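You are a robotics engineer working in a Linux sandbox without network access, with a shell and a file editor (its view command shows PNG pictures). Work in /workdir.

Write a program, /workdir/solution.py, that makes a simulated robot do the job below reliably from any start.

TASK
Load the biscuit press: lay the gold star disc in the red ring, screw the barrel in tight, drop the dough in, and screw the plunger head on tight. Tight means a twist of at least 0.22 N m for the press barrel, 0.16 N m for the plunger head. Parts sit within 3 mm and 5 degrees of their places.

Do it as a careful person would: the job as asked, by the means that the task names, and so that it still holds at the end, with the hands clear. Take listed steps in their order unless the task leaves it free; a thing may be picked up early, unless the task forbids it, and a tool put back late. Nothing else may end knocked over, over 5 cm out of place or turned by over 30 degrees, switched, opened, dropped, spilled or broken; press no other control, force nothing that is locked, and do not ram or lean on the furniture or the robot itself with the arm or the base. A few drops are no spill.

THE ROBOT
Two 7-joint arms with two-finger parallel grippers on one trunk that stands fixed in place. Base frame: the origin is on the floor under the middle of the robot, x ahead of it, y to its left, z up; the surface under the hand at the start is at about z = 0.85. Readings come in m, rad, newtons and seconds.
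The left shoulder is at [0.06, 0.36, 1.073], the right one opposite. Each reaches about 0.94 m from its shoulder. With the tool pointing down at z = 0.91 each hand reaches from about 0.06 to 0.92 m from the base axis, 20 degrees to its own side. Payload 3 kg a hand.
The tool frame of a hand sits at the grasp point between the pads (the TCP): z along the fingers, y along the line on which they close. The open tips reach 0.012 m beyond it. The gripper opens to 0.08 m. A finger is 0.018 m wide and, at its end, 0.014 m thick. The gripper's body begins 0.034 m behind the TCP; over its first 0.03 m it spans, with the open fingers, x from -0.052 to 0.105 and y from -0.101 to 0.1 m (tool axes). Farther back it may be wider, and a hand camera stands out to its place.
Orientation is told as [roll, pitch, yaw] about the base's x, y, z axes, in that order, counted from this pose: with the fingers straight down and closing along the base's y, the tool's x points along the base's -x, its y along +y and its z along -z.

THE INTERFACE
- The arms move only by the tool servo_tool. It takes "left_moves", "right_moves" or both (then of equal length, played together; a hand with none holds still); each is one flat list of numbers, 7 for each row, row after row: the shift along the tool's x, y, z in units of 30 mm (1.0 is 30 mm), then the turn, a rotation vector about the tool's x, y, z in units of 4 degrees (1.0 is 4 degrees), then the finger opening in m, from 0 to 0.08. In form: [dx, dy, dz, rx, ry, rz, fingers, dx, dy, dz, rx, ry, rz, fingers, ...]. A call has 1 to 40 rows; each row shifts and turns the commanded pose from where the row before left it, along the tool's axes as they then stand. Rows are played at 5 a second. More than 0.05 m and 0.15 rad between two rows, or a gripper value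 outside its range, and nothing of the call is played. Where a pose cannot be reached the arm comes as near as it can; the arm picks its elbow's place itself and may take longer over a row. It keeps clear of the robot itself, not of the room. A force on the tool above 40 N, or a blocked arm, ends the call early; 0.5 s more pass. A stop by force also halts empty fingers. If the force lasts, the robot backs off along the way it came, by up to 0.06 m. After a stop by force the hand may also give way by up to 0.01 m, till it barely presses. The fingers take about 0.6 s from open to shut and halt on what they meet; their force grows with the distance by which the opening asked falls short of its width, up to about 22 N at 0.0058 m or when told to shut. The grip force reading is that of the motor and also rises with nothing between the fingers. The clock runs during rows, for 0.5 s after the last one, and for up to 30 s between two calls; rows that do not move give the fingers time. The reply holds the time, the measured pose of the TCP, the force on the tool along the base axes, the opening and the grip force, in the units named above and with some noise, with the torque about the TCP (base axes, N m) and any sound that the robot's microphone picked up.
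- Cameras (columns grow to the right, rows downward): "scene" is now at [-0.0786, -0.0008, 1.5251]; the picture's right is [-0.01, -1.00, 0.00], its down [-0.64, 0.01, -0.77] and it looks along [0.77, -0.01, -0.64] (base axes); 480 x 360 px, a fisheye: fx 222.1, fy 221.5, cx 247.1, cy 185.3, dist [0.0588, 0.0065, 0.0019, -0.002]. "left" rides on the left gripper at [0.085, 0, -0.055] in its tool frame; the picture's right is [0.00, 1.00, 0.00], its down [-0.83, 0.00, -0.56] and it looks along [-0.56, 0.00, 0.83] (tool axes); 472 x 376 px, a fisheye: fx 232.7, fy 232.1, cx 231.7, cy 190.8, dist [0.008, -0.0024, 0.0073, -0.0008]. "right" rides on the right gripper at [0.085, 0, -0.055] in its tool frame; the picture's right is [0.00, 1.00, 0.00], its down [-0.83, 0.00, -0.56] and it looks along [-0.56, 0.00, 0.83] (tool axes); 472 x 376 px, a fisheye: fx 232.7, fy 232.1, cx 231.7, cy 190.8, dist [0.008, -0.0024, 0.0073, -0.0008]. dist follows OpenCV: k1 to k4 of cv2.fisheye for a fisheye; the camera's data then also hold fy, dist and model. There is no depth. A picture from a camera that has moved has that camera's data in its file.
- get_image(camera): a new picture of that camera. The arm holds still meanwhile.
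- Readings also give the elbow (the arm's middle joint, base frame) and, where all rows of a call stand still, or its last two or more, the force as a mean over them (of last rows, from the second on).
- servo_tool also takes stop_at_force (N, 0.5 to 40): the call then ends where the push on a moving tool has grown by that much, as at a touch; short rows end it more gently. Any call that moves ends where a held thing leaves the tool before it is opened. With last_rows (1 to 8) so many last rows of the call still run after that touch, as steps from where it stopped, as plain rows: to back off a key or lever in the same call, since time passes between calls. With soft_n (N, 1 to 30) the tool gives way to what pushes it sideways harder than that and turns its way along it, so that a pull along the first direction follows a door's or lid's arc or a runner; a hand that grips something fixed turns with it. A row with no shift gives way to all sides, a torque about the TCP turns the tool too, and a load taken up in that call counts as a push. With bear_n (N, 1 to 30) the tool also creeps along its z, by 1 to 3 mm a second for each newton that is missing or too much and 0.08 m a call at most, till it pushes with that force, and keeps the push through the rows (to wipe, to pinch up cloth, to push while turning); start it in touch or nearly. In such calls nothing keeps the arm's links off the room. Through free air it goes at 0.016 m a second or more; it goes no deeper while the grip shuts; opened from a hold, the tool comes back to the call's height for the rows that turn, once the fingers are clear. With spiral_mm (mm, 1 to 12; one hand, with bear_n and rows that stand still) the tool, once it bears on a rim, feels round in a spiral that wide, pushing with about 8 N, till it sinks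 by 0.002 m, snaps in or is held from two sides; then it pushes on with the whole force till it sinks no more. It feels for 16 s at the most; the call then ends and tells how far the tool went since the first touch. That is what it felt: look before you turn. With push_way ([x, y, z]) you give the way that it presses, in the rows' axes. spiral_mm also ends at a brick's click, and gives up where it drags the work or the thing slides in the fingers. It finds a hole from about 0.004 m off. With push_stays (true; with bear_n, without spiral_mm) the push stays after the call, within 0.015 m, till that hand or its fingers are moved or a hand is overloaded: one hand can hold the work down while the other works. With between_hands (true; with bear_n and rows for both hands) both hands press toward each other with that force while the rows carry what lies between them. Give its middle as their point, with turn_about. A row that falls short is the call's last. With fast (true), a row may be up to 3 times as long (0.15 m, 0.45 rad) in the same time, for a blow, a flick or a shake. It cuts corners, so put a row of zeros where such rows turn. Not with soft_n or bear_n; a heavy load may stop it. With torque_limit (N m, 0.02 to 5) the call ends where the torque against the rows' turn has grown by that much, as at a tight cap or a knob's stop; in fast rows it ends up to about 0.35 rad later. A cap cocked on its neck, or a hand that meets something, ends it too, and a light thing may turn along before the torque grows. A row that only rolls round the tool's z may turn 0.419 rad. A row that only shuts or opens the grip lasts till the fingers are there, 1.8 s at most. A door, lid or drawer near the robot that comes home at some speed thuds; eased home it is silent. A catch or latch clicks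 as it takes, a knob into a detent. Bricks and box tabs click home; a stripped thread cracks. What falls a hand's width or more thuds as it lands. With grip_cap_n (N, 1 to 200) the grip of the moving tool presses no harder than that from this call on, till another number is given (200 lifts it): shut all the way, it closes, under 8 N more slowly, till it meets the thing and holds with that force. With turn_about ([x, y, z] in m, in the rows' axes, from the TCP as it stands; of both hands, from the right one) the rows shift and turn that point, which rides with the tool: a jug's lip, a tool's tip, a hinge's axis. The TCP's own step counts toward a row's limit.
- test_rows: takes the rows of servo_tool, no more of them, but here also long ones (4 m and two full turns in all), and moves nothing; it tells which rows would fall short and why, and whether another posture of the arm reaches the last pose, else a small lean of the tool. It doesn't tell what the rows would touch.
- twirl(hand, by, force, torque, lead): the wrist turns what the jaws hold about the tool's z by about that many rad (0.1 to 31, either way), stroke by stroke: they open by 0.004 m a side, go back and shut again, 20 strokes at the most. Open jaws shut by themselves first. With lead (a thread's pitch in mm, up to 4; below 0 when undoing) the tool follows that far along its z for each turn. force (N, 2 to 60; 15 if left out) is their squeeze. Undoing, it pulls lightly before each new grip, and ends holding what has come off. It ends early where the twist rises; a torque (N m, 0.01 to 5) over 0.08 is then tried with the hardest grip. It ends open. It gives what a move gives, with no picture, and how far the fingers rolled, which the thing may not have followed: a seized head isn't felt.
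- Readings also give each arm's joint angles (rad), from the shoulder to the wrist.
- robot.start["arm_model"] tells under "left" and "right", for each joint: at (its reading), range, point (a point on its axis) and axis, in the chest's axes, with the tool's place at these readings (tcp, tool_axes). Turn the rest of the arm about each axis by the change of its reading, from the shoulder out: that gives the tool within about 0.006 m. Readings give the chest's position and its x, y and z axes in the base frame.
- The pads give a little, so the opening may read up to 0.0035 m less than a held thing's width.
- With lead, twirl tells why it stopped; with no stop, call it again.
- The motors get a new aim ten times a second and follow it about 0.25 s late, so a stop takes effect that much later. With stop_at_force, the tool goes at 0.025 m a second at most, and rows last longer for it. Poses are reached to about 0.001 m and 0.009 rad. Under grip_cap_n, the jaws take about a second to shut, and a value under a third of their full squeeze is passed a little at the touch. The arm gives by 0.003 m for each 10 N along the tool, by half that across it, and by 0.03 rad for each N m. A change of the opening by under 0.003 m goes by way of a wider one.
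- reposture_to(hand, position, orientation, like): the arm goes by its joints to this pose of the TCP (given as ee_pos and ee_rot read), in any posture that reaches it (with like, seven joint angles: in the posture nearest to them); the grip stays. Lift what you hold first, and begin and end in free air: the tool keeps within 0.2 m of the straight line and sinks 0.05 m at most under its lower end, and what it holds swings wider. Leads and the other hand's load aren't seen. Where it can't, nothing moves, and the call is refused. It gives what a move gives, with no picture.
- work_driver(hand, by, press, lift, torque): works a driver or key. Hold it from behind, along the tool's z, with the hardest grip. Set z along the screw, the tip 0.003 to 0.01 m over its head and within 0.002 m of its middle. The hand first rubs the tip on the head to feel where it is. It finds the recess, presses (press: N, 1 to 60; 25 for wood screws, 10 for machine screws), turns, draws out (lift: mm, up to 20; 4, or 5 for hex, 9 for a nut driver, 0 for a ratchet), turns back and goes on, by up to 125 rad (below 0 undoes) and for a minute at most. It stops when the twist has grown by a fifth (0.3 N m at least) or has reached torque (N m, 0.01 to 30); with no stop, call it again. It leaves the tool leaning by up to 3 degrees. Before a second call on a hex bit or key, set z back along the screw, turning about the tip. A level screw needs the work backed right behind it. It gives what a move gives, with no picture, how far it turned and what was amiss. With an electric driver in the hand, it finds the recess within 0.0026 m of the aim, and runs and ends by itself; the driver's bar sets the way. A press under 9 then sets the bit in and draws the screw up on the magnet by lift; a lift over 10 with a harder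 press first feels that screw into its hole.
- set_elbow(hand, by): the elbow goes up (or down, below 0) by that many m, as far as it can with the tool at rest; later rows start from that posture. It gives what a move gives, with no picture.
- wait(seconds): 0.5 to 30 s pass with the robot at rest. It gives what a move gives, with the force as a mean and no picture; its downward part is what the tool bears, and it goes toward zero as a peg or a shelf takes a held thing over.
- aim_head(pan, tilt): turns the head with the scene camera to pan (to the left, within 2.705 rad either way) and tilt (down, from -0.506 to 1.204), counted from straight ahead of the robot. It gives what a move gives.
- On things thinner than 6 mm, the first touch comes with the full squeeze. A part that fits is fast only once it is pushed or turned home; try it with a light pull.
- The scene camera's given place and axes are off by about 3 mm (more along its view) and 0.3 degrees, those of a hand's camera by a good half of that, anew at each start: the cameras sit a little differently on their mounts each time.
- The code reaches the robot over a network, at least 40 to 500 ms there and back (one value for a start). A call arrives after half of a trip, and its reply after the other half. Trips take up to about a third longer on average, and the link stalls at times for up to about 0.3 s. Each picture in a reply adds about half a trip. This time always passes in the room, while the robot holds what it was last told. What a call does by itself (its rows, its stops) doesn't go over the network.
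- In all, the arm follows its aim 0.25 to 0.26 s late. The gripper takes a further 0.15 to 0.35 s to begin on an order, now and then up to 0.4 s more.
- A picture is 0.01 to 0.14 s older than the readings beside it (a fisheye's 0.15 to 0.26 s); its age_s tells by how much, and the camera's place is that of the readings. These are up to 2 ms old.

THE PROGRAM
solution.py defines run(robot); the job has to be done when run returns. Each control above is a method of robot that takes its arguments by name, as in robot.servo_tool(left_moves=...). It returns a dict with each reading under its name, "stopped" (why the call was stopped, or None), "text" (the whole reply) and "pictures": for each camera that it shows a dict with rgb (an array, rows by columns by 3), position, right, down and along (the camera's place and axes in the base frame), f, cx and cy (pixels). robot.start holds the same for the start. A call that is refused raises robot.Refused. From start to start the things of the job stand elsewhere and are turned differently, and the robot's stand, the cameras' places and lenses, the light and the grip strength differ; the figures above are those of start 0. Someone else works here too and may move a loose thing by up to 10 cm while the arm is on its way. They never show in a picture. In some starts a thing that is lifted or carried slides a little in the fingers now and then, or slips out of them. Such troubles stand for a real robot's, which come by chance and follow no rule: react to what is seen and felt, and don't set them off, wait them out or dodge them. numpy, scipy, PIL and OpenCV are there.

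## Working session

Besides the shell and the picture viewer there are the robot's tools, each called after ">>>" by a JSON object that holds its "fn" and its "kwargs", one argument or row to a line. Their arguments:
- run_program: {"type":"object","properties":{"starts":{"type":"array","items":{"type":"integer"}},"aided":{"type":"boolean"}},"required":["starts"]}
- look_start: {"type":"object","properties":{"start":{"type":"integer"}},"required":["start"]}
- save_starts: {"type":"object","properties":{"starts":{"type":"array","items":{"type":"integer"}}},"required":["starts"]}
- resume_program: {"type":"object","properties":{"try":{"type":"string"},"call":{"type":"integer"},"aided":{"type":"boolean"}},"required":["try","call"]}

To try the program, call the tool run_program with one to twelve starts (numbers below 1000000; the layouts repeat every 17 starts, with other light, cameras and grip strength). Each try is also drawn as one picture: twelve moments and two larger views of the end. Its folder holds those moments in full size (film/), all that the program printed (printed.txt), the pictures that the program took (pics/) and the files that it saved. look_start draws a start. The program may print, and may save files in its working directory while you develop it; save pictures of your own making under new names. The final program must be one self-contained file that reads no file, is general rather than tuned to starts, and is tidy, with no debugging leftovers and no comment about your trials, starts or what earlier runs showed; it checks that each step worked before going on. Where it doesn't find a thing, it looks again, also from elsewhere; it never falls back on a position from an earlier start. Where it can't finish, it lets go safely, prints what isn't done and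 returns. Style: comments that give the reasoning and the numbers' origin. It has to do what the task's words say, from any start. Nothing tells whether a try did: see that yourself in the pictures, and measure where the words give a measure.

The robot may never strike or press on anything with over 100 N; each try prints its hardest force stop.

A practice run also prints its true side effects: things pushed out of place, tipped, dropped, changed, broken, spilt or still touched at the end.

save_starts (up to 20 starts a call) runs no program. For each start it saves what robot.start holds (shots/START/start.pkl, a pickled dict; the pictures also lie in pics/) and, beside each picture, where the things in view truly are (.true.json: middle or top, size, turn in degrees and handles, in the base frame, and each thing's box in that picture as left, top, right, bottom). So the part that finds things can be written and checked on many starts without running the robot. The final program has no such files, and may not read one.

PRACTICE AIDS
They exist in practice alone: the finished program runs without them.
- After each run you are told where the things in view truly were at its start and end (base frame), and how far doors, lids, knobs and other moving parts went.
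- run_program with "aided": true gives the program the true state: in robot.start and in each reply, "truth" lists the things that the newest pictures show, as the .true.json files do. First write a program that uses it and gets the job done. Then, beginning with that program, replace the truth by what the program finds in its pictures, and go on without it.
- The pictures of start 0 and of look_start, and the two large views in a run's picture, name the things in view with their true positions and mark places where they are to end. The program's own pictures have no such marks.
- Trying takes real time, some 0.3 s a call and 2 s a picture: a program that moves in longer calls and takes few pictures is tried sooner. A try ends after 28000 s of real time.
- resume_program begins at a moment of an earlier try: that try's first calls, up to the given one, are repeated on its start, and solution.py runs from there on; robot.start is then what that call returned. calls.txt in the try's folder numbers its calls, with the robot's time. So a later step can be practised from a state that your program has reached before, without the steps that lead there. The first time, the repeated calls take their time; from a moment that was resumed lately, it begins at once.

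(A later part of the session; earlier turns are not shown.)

```bash
cd /workdir; cat src/b_vision.py src/b2_scene.py
```

```text
# ---------------------------------------------------------------------------------------------
# Pictures

class View:
    """A picture from a hand camera, with what is needed to find points of the room in it."""

    def __init__(self, picture, tool, opening, mount):
        """tool: the hand's frame; mount: the camera's true frame within its given one."""
        axes = np.column_stack([unit(np.array(picture[key])) for key in ("right", "down", "along")])
        self.given = frame(picture["position"], axes)
        self.camera = self.given @ mount
        self.focal = np.array([picture["f"], picture["fy"]])
        self.centre = np.array([picture["cx"], picture["cy"]])
        self.dist = picture["dist"]
        self.tool = tool
        # Each finger, a little stouter than it is: the pad, and the link out to the body.
        self.fingers = []
        for side in (-1, 1):
            pad, knuckle = side * (opening / 2 + 0.008), side * (opening / 2 + 0.022)
            self.fingers += tubes_at([Tube((0, pad, TIP), (0, pad, -0.012), 0.012, 0, None),
                                      Tube((0, pad, -0.005), (0, knuckle, -0.04), 0.013, 0, None)],
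                                     tool)
        # The gripper's grey body fills the bottom of every picture and so gives the colour
        # cast; the picture's median gives the exposure.
        rgb = cv2.GaussianBlur(picture["rgb"].astype(np.float32), (0, 0), 0.8)
        rows, columns = rgb.shape[:2]
        body = np.median(rgb[-12:-2, columns // 3:-columns // 3].reshape(-1, 3), axis=0) + 1
        rgb *= body[1] / body
        rgb /= np.median(rgb[:2 * rows // 3, columns // 5:-columns // 5, 1]) + 1
        red, green, blue = cv2.split(rgb)
        self.rgb = rgb
        self.channels = {GREY: (red + green + blue) / 3, RED: red - green, YELLOW: green - blue}
        self.hue = np.log((rgb[..., :2] + 0.045) / (rgb[..., 1:] + 0.045))

    @property
    def eye(self):
        return self.camera[:3, 3]

    def project(self, points):
        """Pixels of points of the room, by OpenCV's fisheye model."""
        local = (points - self.eye) @ self.camera[:3, :3]
        off_axis = np.hypot(local[..., 0], local[..., 1]) + 1e-12
        angle = np.arctan2(off_axis, local[..., 2])
        bent = angle * np.polyval([*self.dist[::-1], 1.0], angle ** 2)
        return self.centre + self.focal * local[..., :2] * (bent / off_axis)[..., None]

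    def shows(self, points, pixels):
        """Which points lie in the lens's image circle (1.02 rad) and clear of the hand's body."""
        rows, columns = self.rgb.shape[:2]
        inside = ((pixels > 4) & (pixels < [columns - 5, rows - 5])).all(axis=-1)
        inside &= np.linalg.norm((pixels - self.centre) / self.focal, axis=-1) < 1.02
        rays = (points - self.eye) @ self.tool[:3, :3]
        return inside & (rays[..., 2] > -0.40 * rays[..., 0])

    def likeness(self, colour):
        """A picture of how like a colour of COLOURS each pixel is, from 0 to 1."""
        middle, spread = COLOURS[colour]
        return np.exp(-0.5 * (((self.hue - middle) / spread) ** 4).sum(axis=-1)).astype(np.float32)


# log(red / green) and log(green / blue) of the parts, and how far these may stray: as far as the
# nearest other colours allow (the wooden stand, the orange disc, the olive floor).
COLOURS = {"red": ((0.85, 0.03), (0.45, 0.17)),
           "gold": ((0.24, 0.88), (0.14, 0.27)),
           "tan": ((0.125, 0.38), (0.06, 0.11)),
           "wood": ((0.40, 0.45), (0.22, 0.17))}


def sample(image, pixels):
    pixels = pixels.astype(np.float32)
    return cv2.remap(image, pixels[..., 0], pixels[..., 1], cv2.INTER_LINEAR,
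                     borderMode=cv2.BORDER_REPLICATE)


def hidden(points, eye, tubes, margin):
    """Which points lie behind the wall of one of the tubes, thickened by the margin."""
    behind = np.zeros(points.shape[:-1], bool)
    for tube in tubes:
        length = np.linalg.norm(tube.end - tube.start)
        axis = (tube.end - tube.start) / length
        offset, ray = points - tube.start, eye - points
        height, climb = offset @ axis, ray @ axis + 1e-12
        # The stretch of the ray between the tube's two ends, and its distances from the axis.
        first, last = np.clip(np.sort([(-margin - height) / climb,
                                       (length + margin - height) / climb], axis=0), 0, 1)
        offset, ray = offset - height[..., None] * axis, ray - climb[..., None] * axis
        nearest = np.clip(-(offset * ray).sum(-1) / ((ray * ray).sum(-1) + 1e-12), first, last)
        out = [np.linalg.norm(offset + t[..., None] * ray, axis=-1) for t in (nearest, first, last)]
        behind |= ((last > first) & (out[0] < tube.radius + margin)
                   & (np.maximum(out[1], out[2]) > tube.bore - margin))
    return behind


# ---------------------------------------------------------------------------------------------
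# Fitting parts to edges

Outline = namedtuple("Outline", "points tangents outwards channel")


def outlines(tube, eye):
    """The edges that a tube shows to an eye: its silhouette and, on the steel one, its bore."""
    length = np.linalg.norm(tube.end - tube.start)
    axis = (tube.end - tube.start) / length
    height = (eye - tube.start) @ axis
    aside = eye - tube.start - height * axis
    toward = unit(aside + 1e-9)
    across = np.cross(axis, toward)
    grazing = np.arccos(min(1.0, tube.radius / (np.linalg.norm(aside) + 1e-9)))
    angles = np.linspace(-np.pi, np.pi, int(2 * np.pi * tube.radius / 0.003), endpoint=False)
    radial = np.outer(np.cos(angles), toward) + np.outer(np.sin(angles), across)
    around = np.cross(axis, radial)
    pieces, found = [], []
    for middle, face_seen in ((tube.start, height < 0), (tube.end, height > length)):
        # An end's circle is silhouette where just one of its face and the wall is seen.
        edge = (np.abs(angles) < grazing) != face_seen
        pieces.append((middle + tube.radius * radial[edge], around[edge], radial[edge]))
        if face_seen and tube.channel == GREY and tube.bore:
            found.append(Outline(middle + tube.bore * radial, around, radial, GREY))
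    steps = np.arange(0.003, length - 0.002, 0.004)
    for angle in (-grazing, grazing) if grazing > 0 else ():
        out = np.cos(angle) * toward + np.sin(angle) * across
        line = tube.start + tube.radius * out + np.outer(steps, axis)
        pieces.append((line, np.tile(axis, (len(steps), 1)), np.tile(out, (len(steps), 1))))
    silhouette = [np.vstack(column) for column in zip(*pieces)]
    # Steel takes the colour of what it mirrors, so any change counts at its silhouette.
    return found + [Outline(*silhouette, None if tube.channel == GREY else tube.channel)]


def seek_edges(view, outline, reach):
    """Searches across an outline for the picture's edges, as far as reach (m) or 2 pixels.

    Gives for each point the edge's offset (pixels), its strength (1 is a clear edge), and the
    gradient of that offset for a shift of the point in the room.
    """
    points = outline.points
    pixels = view.project(points)
    slopes = np.stack([view.project(points + 1e-4 * e) - pixels for e in np.eye(3)], -1) / 1e-4
    along = np.einsum("nij,nj->ni", slopes, outline.tangents)
    normals = unit(along[:, ::-1] * [1, -1])
    gradients = np.einsum("ni,nij->nj", normals, slopes)
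    sign = np.where((gradients * outline.outwards).sum(-1) < 0, -1.0, 1.0)[:, None]
    normals, gradients = normals * sign, gradients * sign
    span = np.maximum(2.0, reach * np.linalg.norm(gradients, axis=1))[:, None]
    steps = 0.5 * np.arange(-int(2 * span.max()) - 3, int(2 * span.max()) + 4)
    spots = pixels[:, None] + steps[None, :, None] * normals[:, None]
    if outline.channel is None:
        line = sample(view.rgb, spots)
        rise = np.linalg.norm(line[:, 4:] - line[:, :-4], axis=-1) / np.sqrt(3)
    else:
        # Outwards a part's colour falls, while the barrel's dark bore gives way to its rim.
        line = sample(view.channels[outline.channel], spots)
        rise = (line[:, 4:] - line[:, :-4]) * (1 if outline.channel == GREY else -1)
    steps = steps[2:-2]
    peaks = (rise[:, 1:-1] >= rise[:, :-2]) & (rise[:, 1:-1] >= rise[:, 2:])
    nearness = np.clip(1.2 - (steps[1:-1] / span) ** 2, 0, 1)
    merit = peaks * np.sqrt(np.maximum(rise[:, 1:-1], 0)) * nearness
    best, rows = merit.argmax(axis=1) + 1, np.arange(len(points))
    before, top, after = (rise[rows, best + k] for k in (-1, 0, 1))
    offsets = steps[best] + 0.25 * (after - before) / np.maximum(2 * top - before - after, 1e-6)
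    strengths = np.where(merit.max(axis=1) > 0, top / 0.10, 0)
    return np.clip(offsets, -span[:, 0] - 1, span[:, 0] + 1), strengths, gradients


def measure(view, tubes, screens, reach):
    """Seeks every edge of the tubes that the view shows, with the screens standing in the way.

    Gives the points, their offsets, clearness (0 to 1), weights and gradients, and the share of
    the edges that is in sight.
    """
    columns, total = [(np.zeros((0, 3)), *np.zeros((3, 0)), np.zeros((0, 3)))], 0
    for tube in (tube for tube in tubes if tube.channel is not None):
        others = [other for other in tubes + screens + view.fingers if other is not tube]
        for outline in outlines(tube, view.eye):
            total += len(outline.points)
            seen = view.shows(outline.points, view.project(outline.points))
            seen &= ~hidden(outline.points, view.eye, others, 0.0007)
            if seen.any():
                outline = Outline(*(column[seen] for column in outline[:3]), outline.channel)
                offsets, strengths, gradients = seek_edges(view, outline, reach)
                weights = np.full(len(offsets), 0.25 if outline.channel is None else 1.0)
                columns.append((outline.points, offsets, np.clip(strengths, 0, 1) ** 2, weights,
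                                gradients))
    columns = [np.concatenate(column) for column in zip(*columns)]
    return *columns, len(columns[0]) / total


Fit = namedtuple("Fit", "shift support in_sight mount")


def fit(views, tubes, screens, about, spread, reach=0.008, mount_spread=np.zeros(6)):
    """Shifts and turns tubes as one body till their edges lie on those in the pictures.

    spread is how far they may be off, in m and rad along and about the axes of the frame about.
    With a mount_spread the camera's seat on the hand is solved for too. The support is the
    share of the edges in sight that the pictures confirm.
    """
    scale = np.r_[spread, mount_spread]
    cameras = [view.camera for view in views]
    solution = np.zeros(12)

    def motion(six):
        return frame(six[:3], turn(six[3:]))

    def levers(points, gradients, origin):
        torque = np.cross(points - origin[:3, 3], gradients)
        return np.hstack([gradients @ origin[:3, :3], torque @ origin[:3, :3]])

    for width in (reach, reach, reach / 2, 0.002, 0.001):
        moved = about @ motion(solution[:6])
        shift = moved @ np.linalg.inv(about)
        rows, in_sight = [], 0.0
        for view, camera in zip(views, cameras):
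            view.camera = camera @ motion(solution[6:])
            points, offsets, clear, weights, gradients, share = measure(
                view, tubes_at(tubes, shift), screens, width)
            jacobian = np.hstack([levers(points, gradients, moved),
                                  -levers(points, gradients, view.camera)])
            rows.append((jacobian, offsets, clear, weights, np.linalg.norm(gradients, axis=1)))
            in_sight = max(in_sight, share)
            view.camera = camera
        jacobian, offsets, clear, weights, pixels_per_m = map(np.concatenate, zip(*rows))
        # Reweighted least squares, in units of the spreads. Edges are good to about a pixel.
        wanted, jacobian = offsets + jacobian @ solution, jacobian * scale
        misses, tolerance = offsets, np.maximum(0.8, 0.4 * width * pixels_per_m)
        for _ in range(5):
            trust = clear * weights / (1 + (misses / tolerance) ** 2)
            scaled = np.linalg.solve((jacobian.T * trust) @ jacobian + np.eye(12),
                                     (jacobian.T * trust) @ wanted)
            misses = wanted - jacobian @ scaled
        solution = scaled * scale
    confirmed = clear * (np.abs(misses) < np.maximum(1.0, 0.001 * pixels_per_m))
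    return Fit(about @ motion(solution[:6]) @ np.linalg.inv(about),
               confirmed @ weights / (weights.sum() + 1e-9), in_sight, motion(solution[6:]))


# ---------------------------------------------------------------------------------------------
# Searching the table

CELL = 0.002
GRID = np.stack(np.meshgrid(np.arange(0.34, 1.0, CELL), np.arange(-0.56, 0.56, CELL),
                            indexing="ij"), axis=-1)

# Level slices through a standing part: height, inner and outer radius, and weight. The part's
# colour must fill those of positive weight and be missing from the others.
SLICES = {
    "ring": ("red", [(0.026, 0.028, 0.033, 0.6), (0.008, 0.025, 0.032, 0.4),
                     (0.027, 0.037, 0.043, -0.5)]),
    "head": ("red", [(0.018, 0.010, 0.030, 0.5), (0.099, 0.0, 0.006, 0.5),
                     (0.018, 0.037, 0.043, -0.3)]),
    "dough": ("tan", [(0.066, 0.0, 0.018, 0.6), (0.015, 0.0, 0.018, 0.4),
                      (0.070, 0.025, 0.031, -0.8)]),
    "disc": ("gold", [(0.003, 0.014, 0.025, 1.0), (0.003, 0.030, 0.036, -0.8)]),
}


def overhead(view, image, z):
    """An image laid out on GRID at the height z, and which cells of it the view shows."""
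    points = np.dstack([GRID, np.full(GRID.shape[:2], z)])
    pixels = view.project(points)
    return sample(image, pixels), view.shows(points, pixels)


def mean_over(layer, shape, half=0.07):
    """For each cell, a layer's mean over a shape round it, given as a test of offsets x, y."""
    steps = CELL * np.arange(-round(half / CELL), round(half / CELL) + 1)
    kernel = shape(*np.meshgrid(steps, steps, indexing="ij")).astype(np.float32)
    return cv2.filter2D(layer.astype(np.float32), -1, kernel / kernel.sum())


def standing_score(view, name, foot):
    """For each cell, how much the view looks as if the part stood there (about 1 at best)."""
    if name == "barrel":
        # Grey on grey: only its rim stands out, lighter than the bore all the way round.
        layer, shown = overhead(view, view.channels[GREY], foot + HEIGHT[name])
        score = 0.0
        for angle in np.linspace(0, 2 * np.pi, 24, endpoint=False):
            way = np.array([np.cos(angle), np.sin(angle)]) / CELL
            bore, rim, beyond = (np.roll(layer, np.round(-radius * way).astype(int), (0, 1))
                                 for radius in (0.0215, 0.0265, 0.032))
            score += (np.clip((rim - bore) / 0.12, -1, 1)
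                      + 0.5 * np.clip((rim - beyond) / 0.12, -0.3, 1)) / 36
        return score * (mean_over(shown, lambda x, y: np.hypot(x, y) < 0.032) > 0.99)
    colour, slices = SLICES[name]
    likeness, score = view.likeness(colour), 0.0
    for height, inner, outer, weight in slices:
        layer, shown = overhead(view, likeness, foot + height)
        score += weight * mean_over(np.where(shown, layer, weight < 0),
                                    lambda x, y: (inner <= np.hypot(x, y)) & (np.hypot(x, y) <= outer))
    return score


def peaks(score, least):
    """The cells of GRID at which a score has a peak above least, the highest first."""
    cells = np.argwhere((score == ndimage.maximum_filter(score, size=15)) & (score > least))
    return sorted(map(tuple, cells), key=lambda cell: -score[cell])[:4]


def bar_heading(views, colour, middle, lengths, widths):
    """The heading along which a bar of a colour runs through a point."""
    headings = np.radians(np.arange(0, 180, 3))
    along, across = (v.ravel() for v in np.meshgrid(np.r_[lengths, -lengths], widths))
    offsets = np.column_stack([along, across, 0 * along])
    points = np.stack([transform(standing(middle, middle[2], yaw), offsets) for yaw in headings])
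    votes = sum(sample(view.likeness(colour), view.project(points)).mean(axis=1) for view in views)
    return headings[ndimage.gaussian_filter1d(votes, 1.5, mode="wrap").argmax()]


def free_table(views, tubes):
    """For each cell, the distance to the table's edge or to anything on it but the tubes.

    Bare steel is smooth and colourless. Its gleams lie elsewhere in each view, so a cell counts
    as taken only where half of the views that show it agree.
    """
    taken = shown_by = 0
    table = np.dstack([GRID, np.full(GRID.shape[:2], TABLE_Z)])[::2, ::2]
    for view in views:
        grey = np.log(view.channels[GREY] + 0.3)
        edges = np.hypot(cv2.Sobel(grey, -1, 1, 0), cv2.Sobel(grey, -1, 0, 1)) / 8 > 0.022
        busy, shown = overhead(view, (edges | (view.hue[..., 1] > 0.12)).astype(np.float32), TABLE_Z)
        covered = hidden(table, view.eye, tubes + view.fingers, 0.008)
        shown &= ~covered.repeat(2, 0).repeat(2, 1)[:shown.shape[0], :shown.shape[1]]
        taken += shown & ndimage.binary_dilation(shown & (busy > 0.5), iterations=2)
        shown_by += shown
    free = 2 * taken < shown_by
    for tube in tubes:
        free |= np.linalg.norm(GRID - tube.start[:2], axis=-1) < tube.radius + 0.014
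    # Specks under 3 cm across are stains or shadows; smooth islands are the insides of things.
    blobs, _ = ndimage.label(~free)
    free |= np.bincount(blobs.ravel())[blobs] < 250
    islands, _ = ndimage.label(free)
    free = islands == np.bincount(islands[free]).argmax()
    return CELL * ndimage.distance_transform_edt(np.pad(free, 1))[1:-1, 1:-1]


# ---------------------------------------------------------------------------------------------
# What is known of the table

class Scene:
    """Where the parts are, as far as the pictures have told."""

    def __init__(self):
        self.places = {}        # the parts that are in the open
        self.inside = set()     # the disc and the dough, once they are in the press
        self.other_discs = []
        self.free = None

    def tubes(self, names):
        return [tube for name in names for tube in tubes_at(SHAPES[name], self.places[name])]

    def tubes_except(self, names):
        return self.tubes(name for name in self.places if name not in names) + self.other_discs

    def on_press(self, name):
        """Whether a part is in or on its base. Side by side they would be 4 cm apart or more."""
        if name in self.inside:
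            return True
        if name not in self.places or BASE[name] not in self.places:
            return False
        return np.linalg.norm((self.places[name] - self.places[BASE[name]])[:2, 3]) < 0.015

    def press(self):
        return ["ring"] + [name for name in HOME if self.on_press(name)]

    def line_up(self, name, xy, foot, turned=0.0):
        """Notes where a part on the press now is, and with it the parts under it."""
        self.places[name] = standing(xy, foot, heading(self.places[name][:, 0]) + turned)
        if name != "ring":
            self.line_up(BASE[name], xy, HOME.get(BASE[name], TABLE_Z))

    def follow(self, view, names, least=0.45):
        """Brings the place of parts that stand together up to date; tells if they are there.

        What stands on the table can only have slid; anything else may be higher, lower or aslant.
        """
        place = self.places[names[0]]
        loose = abs(place[2, 3] - TABLE_Z) > 1e-6 or names == ["disc"]
        spread = [0.005, 0.005, 0.003 * loose, 0.03 * loose, 0.03 * loose, 0.1 * ("head" in names)]
        found = fit([view], self.tubes(names), self.tubes_except(names), place, spread)
        if found.support < least or found.in_sight < 0.1:
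            return False
        for name in names:
            self.places[name] = found.shift @ self.places[name]
        return True

    def gone(self, view):
        """The tall parts and the ring that should be in plain sight, and aren't."""
        missing = []
        for name in set(self.places) - {"disc"}:
            found = fit([view], self.tubes([name]), self.tubes_except([name]), self.places[name],
                        [0.003, 0.003, 0, 0, 0, 0])
            if found.in_sight > 0.5 and found.support < 0.3:
                missing.append(name)
        return missing

    def dough_in_barrel(self, view):
        """Dough fills the view into the bore with its yellow; the bare steel there is bluish."""
        across = np.linspace(-0.014, 0.014, 9)
        mouth = transform(self.places["barrel"],
                          [[(x, y, HEIGHT["barrel"]) for x in across] for y in across])
        pixels = view.project(mouth)
        return view.shows(mouth, pixels).all() and np.median(sample(view.hue, pixels)[..., 1]) > 0.07

    def search(self, views, name, feet):
        """Looks for a part that stands at one of these heights, clear of those found so far.

        A part scores 0.75 or more in its two best views, and other things up to 0.6. Its edges
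        have to bear it out.
        """
        best, most = None, 0.2
        for foot in feet:
            score = np.sort([standing_score(view, name, foot) for view in views], axis=0)[-2:].mean(0)
            for cell in peaks(score, 0.6):
                xy, yaw = GRID[cell], 0.0
                if name != "disc" and any(np.linalg.norm(other[:2, 3] - xy) < 0.03
                                          for other in self.places.values()):
                    continue
                if name == "head":
                    yaw = bar_heading(views, "red", np.r_[xy, foot + 0.099],
                                      np.arange(0.008, 0.028, 0.004), [0])
                place = standing(xy, foot, yaw)
                spread = [0.005, 0.005, 0.004 * (name in HOME and foot > TABLE_Z), 0, 0,
                          0.2 * (name == "head")]
                found = fit(views, tubes_at(SHAPES[name], place), self.tubes(self.places), place, spread)
                if score[cell] * found.support > most:
                    best, most = found.shift @ place, score[cell] * found.support
        return best

    def survey(self, views):
        """Finds all parts afresh, from the top of the press down; gives those that are missing."""
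        places = self.places = {}
        self.inside = set()

        def note(name, feet):
            place = self.search(views, name, feet)
            if place is not None:
                places[name] = place

        def lifted(name):
            return name in places and places[name][2, 3] > LEDGE - 0.004

        note("head", [TABLE_Z, HOME["head"] + 0.005])
        if lifted("head"):
            places["barrel"] = standing(places["head"][:2, 3], HOME["barrel"])
        else:
            note("barrel", [TABLE_Z, HOME["barrel"] + 0.005])
        if lifted("barrel"):
            places["ring"] = standing(places["barrel"][:2, 3])
            self.inside.add("disc")
        else:
            note("ring", [TABLE_Z])
            note("disc", [POST_TOP, TABLE_Z])
            if self.on_press("disc"):
                places["disc"][2, 3] = LEDGE
        if lifted("head") or lifted("barrel") and any(map(self.dough_in_barrel, views)):
            self.inside.add("dough")
        else:
            note("dough", [TABLE_Z])
        if "disc" in places and abs(places["disc"][2, 3] - POST_TOP) < 0.001:
            middle = places["disc"][:3, 3]
            yaw = bar_heading(views, "wood", middle - 0.01 * UP, np.arange(0.03, 0.1, 0.005),
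                              np.arange(-0.028, 0.03, 0.008))
            stand = standing(middle, POST_TOP, yaw)
            self.other_discs = [tube for side in (-1, 1) for tube in
                                tubes_at(SHAPES["disc"], stand @ frame([side * DISC_SPACING, 0, 0]))]
        self.free = free_table(views, self.tubes(set(places) - {"disc"}))
        return [name for name in SHAPES if name not in places and name not in self.inside]
```

```bash
cd /workdir; cat src/c_motion.py
```

```text
# ---------------------------------------------------------------------------------------------
# Moving an arm

class Arm:
    """One arm with its gripper and camera.

    Moves count from the measured pose, so each one also takes out what the one before missed.
    """

    def __init__(self, robot, side, readings):
        self.robot, self.side, self.readings = robot, side, readings
        self.sign = 1 if side == "left" else -1
        self.shoulder = np.add(readings["chest position"], [0.06, 0.36 * self.sign, 0])
        self.parking = make_pose((0.45, 0.40 * self.sign), 1.17, 0.0)
        self.jaws = OPEN
        self.mount = None       # the camera's true seat, once it has been measured

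    def read(self, name):
        return np.array(self.readings[f"{self.side}_{name}"])

    @property
    def pose(self):
        """With the fingers down, the last joint's angle is about the yaw less the bearing."""
        pose = np.r_[self.read("ee_pos"), self.read("ee_rot")]
        rough = self.bearing(pose) + self.sign * self.read("joint angles")[6]
        pose[5] = rough + wrap(pose[5] - rough)
        return pose

    @property
    def tool(self):
        return tool_frame(self.pose)

    def bearing(self, point):
        return heading(point[:2] - self.shoulder[:2])

    def yaw_range(self, point):
        """The yaws that the wrist allows over a point, 0.3 rad short of its last joint's ends."""
        return np.sort(self.bearing(point) + self.sign * np.array([-3.3, 1.8]))

    def slack(self, pose):
        """How much farther the arm could stretch at a pose, with a centimetre kept in hand.

        By the arm's model the wrist lies 0.21 m behind the TCP and 0.088 m off the tool's axis,
        and at most 0.717 m from the shoulder.
        """
        wrist = transform(tool_frame(pose), (0, 0, -0.21)) - self.shoulder
        return 0.707 - np.hypot(np.hypot(*wrist[:2]) - 0.088, wrist[2])

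    def within_reach(self, pose):
        """The pose, drawn in towards the shoulder if it lies too far out."""
        inwards = np.r_[unit(self.shoulder[:2] - pose[:2]), 0, 0, 0, 0]
        return pose + inwards * 1.2 * max(0.0, 0.005 - self.slack(pose))

    def move(self, *poses, step=0.04, swing=0.13, rest=2, **options):
        """Goes straight from pose to pose, then rests; tells why it was stopped, if it was.

        step and swing are a row's length in m and rad. Two rows of rest outlast both the arm's
        lag and a picture's age.
        """
        path = [self.pose]
        for goal in poses:
            change = goal - path[-1]
            count = max(np.linalg.norm(change[:3]) / step, np.linalg.norm(change[3:]) / swing)
            path += list(np.linspace(path[-1], goal, int(np.ceil(count)) + 1)[1:])
        frames = [tool_frame(pose) for pose in path + path[-1:] * rest]
        rows = []
        for here, there in zip(frames, frames[1:]):
            shift = np.linalg.inv(here) @ there
            twist = Rotation.from_matrix(shift[:3, :3]).as_rotvec()
            rows.append([*shift[:3, 3] / 0.03, *twist / np.radians(4), self.jaws])
        for first in range(0, len(rows), 40):
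            moves = {f"{self.side}_moves": np.ravel(rows[first:first + 40]).tolist()}
            self.readings.update(self.robot.servo_tool(**moves, **options))
            if self.readings["stopped"]:
                return self.readings["stopped"]
        return None

    def go(self, *poses, **options):
        """A move that has to run to its end and arrive."""
        stopped = self.move(*poses, **options)
        if stopped or np.linalg.norm((self.pose - poses[-1])[:3]) > 0.02:
            raise Trouble(f"the {self.side} hand didn't get there ({stopped or 'fell short'})")

    def settle(self, pose, within):
        """Goes to a pose nearby, again and again till the arm's sag is taken out."""
        for _ in range(4):
            error = np.abs(self.pose - pose)
            if np.hypot(*error[:2]) < within and error[2] < 0.002 and error[3:].max() < 0.02:
                break
            self.go(pose, step=0.015, rest=1)

    def feel_down(self, pose, force=3.0):
        """Lowers the hand slowly towards a pose; tells whether something stopped it."""
        return self.move(pose, step=0.004, stop_at_force=force) is not None

    def twist(self, angle, press, swing, limit):
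        """Turns the hand clockwise while it bears down; tells whether the twist rose to the limit."""
        stopped = self.move(self.pose - [0, 0, 0, 0, 0, angle], swing=swing, rest=0, bear_n=press,
                            torque_limit=limit)
        return "torque grew" in (stopped or "")

    def set_jaws(self, opening):
        self.jaws = opening
        self.move(rest=1)

    def look(self):
        picture = self.robot.get_image(camera=self.side)["pictures"][self.side]
        mount = np.eye(4) if self.mount is None else self.mount
        return View(picture, self.tool, self.read("gripper_width"), mount)


# ---------------------------------------------------------------------------------------------
# Keeping the hand clear of things

def hand_points(opening):
    """Points on the hand's underside, in the tool's axes: the fingers' twelve first."""
    fingers = [(x, side * (opening / 2 + out), z) for x in (-0.009, 0.009) for side in (-1, 1)
               for out, z in ((0, TIP), (0.016, TIP), (0.025, -0.02))]
    body = [(x, y, -PALM) for x in (-0.03, 0.03) for y in np.linspace(-0.104, 0.104, 11)]
    wrist = [(-0.055, y, z) for y in (-0.03, 0, 0.03) for z in (-0.044, -0.08, -0.12)]
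    camera = [(x, y, -0.049) for x in (0.05, 0.07, 0.09, 0.111) for y in (-0.022, 0, 0.022)]
    return np.array(fingers + body + wrist + camera)


def top_of(tube):
    level = np.linalg.norm(unit(tube.end - tube.start)[:2])
    return max(tube.start[2], tube.end[2]) + tube.radius * level


def distance_aside(points, tube):
    """How far points lie beside a tube, seen from above."""
    axis, offsets = (tube.end - tube.start)[:2], points[..., :2] - tube.start[:2]
    along = np.clip(offsets @ axis / (axis @ axis + 1e-12), 0, 1)
    return np.linalg.norm(offsets - along[..., None] * axis, axis=-1) - tube.radius


def clearance(points, tubes):
    """The room left to points that come straight down to their places among the tubes.

    Heights are known better than places, so room above a thing counts double.
    """
    gaps = [np.maximum(distance_aside(points, tube), 2 * (points[:, 2] - top_of(tube))).min()
            for tube in tubes]
    return min(gaps + [2 * (points[12:, 2].min() - TABLE_Z)])


def pose_holding(grip, foot, yaw):
    """The hand's pose that holds a part upright, with its foot at a point.

    grip is the part's place in the tool's frame.
    """
    x, y, z = DOWN @ grip[:3, 2]
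    pose = np.array([0, 0, 0, np.arctan2(y, z), -np.arcsin(x), yaw])
    pose[:3] = foot - transform(tool_frame(pose), grip[:3, 3])
    return pose
```

```bash
cd /workdir; cat src/d_job.py
```

```text
# ---------------------------------------------------------------------------------------------
# Choosing grasps

TRAVEL_Z = 1.03     # the fingertips pass 3 cm over a barrel that stands in the ring

# How far below a part's top the TCP takes it, and what the jaws then read. The ring and the disc
# are held by the fingers' ends, which have to stay above the table and the disc stand.
DEPTH = {"ring": -0.002, "disc": -0.0015, "barrel": 0.022, "dough": 0.016, "head": 0.006}
WIDTH = {"ring": 0.065, "disc": 0.0535, "barrel": 0.055, "dough": 0.041, "head": 0.013}


def jaw_heading(name, place):
    """The heading across which the jaws have to close, or None for a round, upright part."""
    if name == "head":
        return heading(place[:, 0])
    return heading(place[:, 2]) if tilt(place) > 0.12 else None


def aimed(name, place, pose, depth=None):
    """The pose, moved and turned onto the part. A leaning hand keeps its palm off the part's rim."""
    lean = np.hypot(*pose[3:5])
    if depth is None:
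        depth = min(DEPTH[name], (PALM - 0.006 - RADIUS[name] * np.sin(lean)) / np.cos(lean))
    pose = np.r_[transform(place, (0, 0, HEIGHT[name] - depth)), pose[3:]]
    across = jaw_heading(name, place)
    if across is not None:
        pose[5] += wrap(across - pose[5], np.pi)
    return pose


def best_pose(arm, poses, opening, tubes, high):
    """Of poses to come down to from the height high, the safest one, and its mark.

    The mark is the room round the hand in m, of which 2 cm are plenty; it falls below 0 where the
    hand doesn't fit or the arm doesn't reach.
    """
    def mark(pose):
        low, top = arm.yaw_range(pose)
        if not low <= pose[5] <= top:
            return -1.0
        points = transform(tool_frame(pose), hand_points(opening))
        slack = min(arm.slack(pose), arm.slack(raised(pose, max(high, pose[2]))))
        return (min(clearance(points, tubes), 0.02, 0.01 + 2 * slack)
                - 0.1 * max(0.0, CLUTTER_TOP - points[12:, 2].min())
                - 0.0005 * abs(pose[5] - arm.bearing(pose)))
    return max(((mark(pose), pose) for pose in poses), key=lambda pair: pair[0])


def yaws_at(arm, point):
    return np.arange(*arm.yaw_range(point), np.radians(10))


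def plan_delivery(arm, name, grip, foot, tubes):
    """The best pose in which to set a held part down with its foot at a point, and its mark."""
    poses = [pose_holding(grip, foot, yaw) for yaw in yaws_at(arm, foot)]
    return best_pose(arm, poses, OPEN, tubes, poses[0][2] + 0.025)


def plan_grasp(arms, scene, name, foot):
    """The hand and the grasp that serve best both to take a part and to deliver it.

    The hand leans only where that gains it room or reach. It may roll round the head's handle.
    """
    place, options = scene.places[name], []
    others = scene.tubes_except([name])
    leans = [(0, 0), (0, 0.25), (0, -0.25), (0, 0.5)] + [(0.3, 0), (-0.3, 0)] * (name == "head")
    for arm in arms:
        for lean in leans:
            poses = [aimed(name, place, np.r_[0, 0, 0, lean, yaw]) for yaw in yaws_at(arm, place[:, 3])]
            high = max(TRAVEL_Z, poses[0][2] + foot[2] - place[2, 3] + 0.025)
            taking, pose = best_pose(arm, poses, OPEN, others, high)
            grip = np.linalg.inv(tool_frame(pose)) @ place
            giving, _ = plan_delivery(arm, name, grip, foot, scene.tubes_except([name, *scene.press()]))
            mark = min(taking, giving)
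            options.append((mark - 0.016 * np.hypot(*lean) + 0.02 * arm.slack(pose), mark, arm, pose))
    _, mark, arm, pose = max(options, key=lambda option: option[0])
    if mark < 0:
        raise Trouble(f"no hand can get at the {name} and deliver it")
    return arm, pose


def passing_height(start, goal, points, tubes):
    """The lowest height of the TCP at which points of the tool pass 2 cm over all on the way."""
    path = np.stack([transform(tool_frame(raised(pose, 0)), points)
                     for pose in np.linspace(start, goal, 40)]).reshape(-1, 3)
    z = CLUTTER_TOP + 0.01 - path[:, 2].min()
    for tube in tubes:
        near = path[distance_aside(path, tube) < 0.025]
        z = max(z, top_of(tube) + 0.02 - near[:, 2].min(initial=1.0))
    return z


def work_spot(arms, scene):
    """Where the press is to stand: where the ring is, if that will do, else in the best place.

    Both hands have to reach the handle of the finished press, which they do within 0.74 m of
    their shoulders. The ring needs bare table under it, and the open fingers need 0.07 m round
    it to turn in.
    """
    room = np.minimum(scene.free - 0.045, 0.02)
    for arm in arms:
        room = np.minimum(room, 0.74 - np.linalg.norm(GRID - arm.shoulder[:2], axis=-1))
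    for tube in scene.tubes(set(scene.places) - {"ring", "disc"}):
        room = np.minimum(room, distance_aside(GRID, tube) - 0.07)
    away = np.linalg.norm(GRID - scene.places["ring"][:2, 3], axis=-1)
    if room.flat[away.argmin()] >= min(0.0, room.max() - 0.005):
        return None
    return GRID.reshape(-1, 2)[(room - 0.02 * away).argmax()]


# ---------------------------------------------------------------------------------------------
# The job

# How each thread is worked. The table holds the ring with 0.0105 N m for each newton that the
# hand bears down with, and then lets it slip. So the light press runs the thread in and cannot
# harm it, and the firm press sets the final twist, a third above the one that is asked for.
Thread = namedtuple("Thread", "depth light firm asked")
THREADS = {"barrel": Thread(0.029, 12, 28, 0.22), "head": Thread(0.006, 10, 22, 0.16)}

# Where a hand looks from, as x and y to its own side: first the two usual places, then others.
LOOKOUTS = [[(0.58, 0.09), (0.58, 0.27)], [(0.48, 0.16), (0.70, 0.20), (0.60, 0.42)]]


class Held:
    """A part in a hand.

    grip is its place in the tool's frame, and seen is where pictures show it. The two differ by
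    up to a millimetre along the line of sight, but by the same in every picture. That is found
    out while the part still stands at a known height, so that even a small slide shows later.
    """

    def __init__(self, arm, name, place):
        self.arm, self.name, self.origin = arm, name, place[:3, 3]
        self.grip = self.seen = np.linalg.inv(arm.tool) @ place

    def is_there(self):
        return abs(self.arm.read("gripper_width") - WIDTH[self.name]) < 0.005

    def place(self):
        return self.arm.tool @ self.grip

    def pose_at(self, foot):
        return pose_holding(self.grip, foot, self.arm.pose[5])


class Job:
    def __init__(self, robot):
        readings = dict(robot.start)
        self.arms = [Arm(robot, side, readings) for side in HANDS]
        self.scene = Scene()
        self.held = None
        self.surveyed = False   # whether the whole table has been looked over during this step

    # Getting about

    def travel(self, arm, goal):
        """Takes an empty hand up, over everything, and to a pose in free air."""
        start = arm.pose
        z = max(TRAVEL_Z, passing_height(start, goal, hand_points(OPEN), self.scene.tubes_except([])))
        arm.go(raised(start, max(z, start[2])), raised(goal, max(z, goal[2])), goal)

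    def park(self, arm):
        if np.linalg.norm((arm.pose - arm.parking)[:3]) > 0.03:
            self.travel(arm, arm.parking)

    def make_way_for(self, arm):
        for other in self.arms:
            if other is not arm:
                self.park(other)

    # Looking

    def survey(self):
        views = []
        for lookouts in LOOKOUTS:
            for arm in self.arms:
                self.make_way_for(arm)
                for x, y in lookouts:
                    self.travel(arm, make_pose((x, arm.sign * y), 1.15, 0.0))
                    views.append(arm.look())
            missing = self.scene.survey(views)
            if not missing:
                self.surveyed = True
                return
        raise Trouble(f"the {' and the '.join(missing)} can't be found")

    def follow(self, view, names):
        if not self.scene.follow(view, names):
            raise Trouble(f"the {names[-1]} isn't where it was")

    def calibrate(self, arm):
        """Measures how the camera sits on the hand, by looking at the ring from three sides.

        A wrong seat shifts the ring another way in each view, so the two can be told apart.
        """
        self.make_way_for(arm)
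        scene, views = self.scene, []
        place = scene.places["ring"]
        for yaw in arm.bearing(place[:, 3]) + arm.sign * np.array([1.5, -0.6, -2.7]):
            self.travel(arm, arm.within_reach(make_pose(place[:2, 3], TRAVEL_Z, yaw)))
            views.append(arm.look())
        found = fit(views, scene.tubes(["ring"]), scene.tubes_except(["ring"]), place,
                    [0.01, 0.01, 0, 0, 0, 0], mount_spread=[0.002, 0.002, 0.003, 0.003, 0.003, 0.003])
        if found.support < 0.75:
            raise Trouble("the ring isn't where it was")
        arm.mount = found.mount
        scene.places["ring"] = found.shift @ place

    def fit_held(self, view, slide):
        """Where the view shows the held part in the tool's frame. The pads fix it across the jaws."""
        name, place = self.held.name, view.tool @ self.held.seen
        found = fit([view], tubes_at(SHAPES[name], place), self.scene.tubes_except([name]), view.tool,
                    [0.004, 0.001, slide, 0.04, 0.06, 0.03 * (name == "head")])
        if found.support < 0.45:
            raise Trouble(f"the {name} doesn't sit in the hand as it should")
        return np.linalg.inv(view.tool) @ found.shift @ place

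    def look_at_held(self):
        """Makes sure that the part is still held and finds out if it has slid; gives the view."""
        held = self.held
        if not held.is_there():
            raise Trouble(f"the {held.name} has slipped out")
        view = held.arm.look()
        seen = self.fit_held(view, 0.005)
        held.grip, held.seen = seen @ np.linalg.inv(held.seen) @ held.grip, seen
        self.scene.places[held.name] = held.place()
        return view

    # Taking and setting down

    def grasp(self, arm, name, pose, depth=None):
        """Shuts the jaws on a part, after a look from above and one from just over it."""
        places = self.scene.places
        near = max(map(top_of, self.scene.tubes([name]))) + TIP + 0.018
        self.make_way_for(arm)
        self.travel(arm, raised(aimed(name, places[name], pose, depth), max(near, TRAVEL_Z)))
        view = arm.look()
        for other in [] if self.surveyed else self.scene.gone(view):
            raise Trouble(f"the {other} isn't where it was")
        self.follow(view, [name])
        if near < TRAVEL_Z - 0.03:
            arm.go(raised(aimed(name, places[name], arm.pose, depth), near))
            self.follow(arm.look(), [name])
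        pose = aimed(name, places[name], np.r_[pose[:5], arm.pose[5]], depth)
        arm.settle(raised(pose, near), 0.002)
        if arm.feel_down(pose, force=5.0):
            raise Trouble(f"the fingers met something on their way down to the {name}")
        arm.settle(pose, 0.001)
        arm.set_jaws(0.0)
        if abs(arm.read("gripper_width") - WIDTH[name]) > 0.005:
            raise Trouble(f"the jaws didn't close on the {name} as they should")

    def pick(self, name, foot):
        """Takes a part that is to go with its foot to a point."""
        arm, pose = plan_grasp(self.arms, self.scene, name, foot)
        if arm.mount is None:
            self.calibrate(arm)
        self.grasp(arm, name, pose)
        held = self.held = Held(arm, name, self.scene.places[name])
        view = arm.look()
        held.grip, held.seen = self.fit_held(view, 0.0), self.fit_held(view, 0.005)
        return arm

    def carry(self, foot):
        """Carries the held part, as low as is safe, till its foot is above a point."""
        scene, arm, name, grip = self.scene, self.held.arm, self.held.name, self.held.grip
        mark, goal = plan_delivery(arm, name, grip, foot, scene.tubes_except([name, *scene.press()]))
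        if mark < 0:
            raise Trouble(f"there is no room to set the {name} down")
        rim = [(RADIUS[name] * np.cos(a), RADIUS[name] * np.sin(a), 0) for a in np.arange(0, 6.2, 0.5)]
        points = np.vstack([hand_points(WIDTH[name]), transform(grip, rim)])
        start = arm.pose
        z = max(passing_height(start, goal, points, scene.tubes_except([name])), goal[2] + 0.02)
        arm.go(raised(start, max(z, start[2])), raised(goal, z), step=0.025, swing=0.1)

    def let_go(self, opening=OPEN):
        """Opens the jaws and lifts the hand off what it held."""
        arm = self.held.arm
        self.scene.places[self.held.name] = self.held.place()
        self.held = None
        arm.set_jaws(opening)
        arm.go(raised(arm.pose, arm.pose[2] + 0.05))
        arm.jaws = OPEN

    def set_down(self, foot):
        """Stands the held part down at a point."""
        self.carry(foot)
        held = self.held
        held.arm.go(held.pose_at(foot + 0.015 * UP), step=0.025)
        held.arm.feel_down(held.pose_at(foot - 0.015 * UP))
        self.let_go()

    def seat(self, name):
        """Where a part's foot is when the hand lets go of it on the press.

        A thread rests on its first turn. The disc and the dough have to drop the last bit: they
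        go down till the fingertips meet the rim.
        """
        rim = transform(self.scene.places[BASE[name]], (0, 0, HEIGHT[BASE[name]]))
        if name in THREADS:
            return rim - LEAD_IN * UP
        if self.held is None:
            return rim + (TIP + DEPTH[name] - HEIGHT[name]) * UP
        tips = transform(np.linalg.inv(self.held.grip), hand_points(WIDTH[name])[:12])
        return rim - tips[:, 2].min() * UP

    def put_on(self, name):
        """Fetches a part and puts it in or on the press."""
        press = self.scene.press()
        arm = self.pick(name, self.seat(name))
        held = self.held
        self.carry(self.seat(name))
        self.follow(self.look_at_held(), press)
        hover = 0.005 + LEAD_IN * (name in THREADS)
        # A thread takes a part that is up to 2 mm off. If it stays on the rim, it is tried again
        # a little to each side.
        for offset in 0.0013 * np.array([(0, 0, 0), (1, 0, 0), (-1, 0, 0), (0, 1, 0), (0, -1, 0)]):
            arm.go(held.pose_at(self.seat(name) + offset + hover * UP), step=0.015)
            self.follow(self.look_at_held(), press)
            seat = self.seat(name) + offset
            arm.settle(held.pose_at(seat + hover * UP), 0.0005)
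            arm.feel_down(held.pose_at(seat - 0.008 * UP))
            if held.place()[2, 3] < seat[2] + (LEAD_IN / 2 if name in THREADS else 0.004):
                break
        else:
            raise Trouble(f"the {name} doesn't go into the {BASE[name]}")
        # The disc and the dough are let go with little opening, so the fingers guide their fall.
        self.let_go(OPEN if name in THREADS else WIDTH[name] + 0.013)
        return arm

    # The steps

    def set_up_ring(self):
        spot = work_spot(self.arms, self.scene)
        if spot is not None:
            arm = self.pick("ring", np.r_[spot, TABLE_Z])
            self.set_down(np.r_[spot, TABLE_Z])
            self.scene.places["ring"] = standing(self.scene.places["ring"][:2, 3])
            self.follow(arm.look(), ["ring"])
        for arm in self.arms:
            if arm.mount is None:
                self.calibrate(arm)
        self.survey()

    def lay_disc(self):
        scene = self.scene
        arm = self.put_on("disc")
        scene.places["disc"] = standing(scene.places["ring"][:2, 3], LEDGE)
        self.follow(arm.look(), ["disc"])
        if abs(scene.places["disc"][2, 3] - LEDGE) > 0.003 or tilt(scene.places["disc"]) > 0.07:
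            raise Trouble("the disc doesn't lie flat in the ring")
        del scene.places["disc"]
        scene.inside.add("disc")

    def drop_dough(self):
        scene = self.scene
        arm = self.put_on("dough")
        del scene.places["dough"]
        arm.go(raised(arm.pose, arm.pose[2] + 0.04))
        view = arm.look()
        self.follow(view, scene.press())
        if not scene.dough_in_barrel(view):
            raise Trouble("the dough isn't in the barrel")
        scene.inside.add("dough")

    def screw_on(self, name):
        """Puts a threaded part on, runs it in stroke by stroke, and tightens it."""
        scene = self.scene
        if not scene.on_press(name):
            self.put_on(name)
        above = make_pose(scene.places[name][:2, 3], HOME[name] + HEIGHT[name] + 0.035, 0.0)
        arm = max(self.arms, key=lambda arm: arm.slack(above))
        for _ in range(12):
            if self.stroke(arm, name):
                break
        else:
            raise Trouble(f"the {name} doesn't come tight")
        self.follow(arm.look(), [name])
        if abs(scene.places[name][2, 3] - HOME[name]) > 0.0025 or tilt(scene.places[name]) > 0.07:
            raise Trouble(f"the {name} isn't home")
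        scene.line_up(name, scene.places[name][:2, 3], HOME[name])

    def stroke(self, arm, name):
        """Turns a part in as far as the wrist goes in one grip; tells whether it came tight."""
        scene, thread = self.scene, THREADS[name]
        end, start = arm.yaw_range(scene.places[name][:, 3])
        # The head's handle has its say in the yaw, by up to a quarter turn either way.
        self.grasp(arm, name, make_pose((0, 0), 0, start - np.pi / 2 * (name == "head")), thread.depth)
        start, foot, tight = arm.pose[5], scene.places[name][2, 3], False
        if foot > HOME[name] + 0.0018:
            # Briskly, but not into the last millimetre: a ring that slips fast judders.
            to_go = 2 * np.pi * (foot - HOME[name] - 0.001) / PITCH
            arm.twist(min(start - end, to_go), thread.light, swing=0.14, limit=0.12)
        else:
            # One stop by twist could come from a jolt, so three in a row are asked for.
            for angle in (start - end - 0.8, 0.4, 0.4):
                # The press comes on by steps, as the pads may slide down till the palm bears.
                for press in range(thread.firm - 12, thread.firm + 1, 6):
                    arm.move(rest=2, bear_n=press)
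                tight = arm.twist(angle, thread.firm, swing=0.07, limit=1.35 * thread.asked)
                if not tight:
                    break
        turned = start - arm.pose[5]
        arm.move(rest=4, bear_n=1)
        arm.set_jaws(OPEN)
        scene.line_up(name, arm.pose[:2], max(HOME[name], foot - PITCH * turned / (2 * np.pi)), -turned)
        arm.go(raised(arm.pose, foot + HEIGHT[name] + TIP + 0.02))
        return tight

    # Mending

    def back_off(self):
        """Gets both hands empty and clear. A part that is still held goes back where it stood."""
        if self.held and self.held.is_there():
            self.set_down(self.held.origin)
        self.held = None
        for arm in self.arms:
            if arm.read("ft_force")[2] > 4:
                arm.move(rest=4, bear_n=1)
            if arm.read("gripper_width") < OPEN - 0.005:
                arm.set_jaws(OPEN)

    def attempt(self, step, refused):
        for tries in range(6):
            try:
                if tries or not self.scene.places:
                    self.back_off()
                    self.survey()
                step()
                self.surveyed = False
                return
            except (Trouble, refused) as trouble:
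                print(f"Looking again, because {trouble}.")
        raise GiveUp


def run(robot):
    job = Job(robot)
    steps = [("find the parts and set the ring up", job.set_up_ring),
             ("lay the star disc in the ring", job.lay_disc),
             ("screw the barrel in tight", lambda: job.screw_on("barrel")),
             ("drop the dough in", job.drop_dough),
             ("screw the plunger head on tight", lambda: job.screw_on("head"))]
    try:
        while steps:
            job.attempt(steps[0][1], robot.Refused)
            print("Done:", steps.pop(0)[0])
    except GiveUp:
        print("Not done:", "; ".join(words for words, _ in steps))
    job.back_off()
    for arm in job.arms:
        job.park(arm)
```

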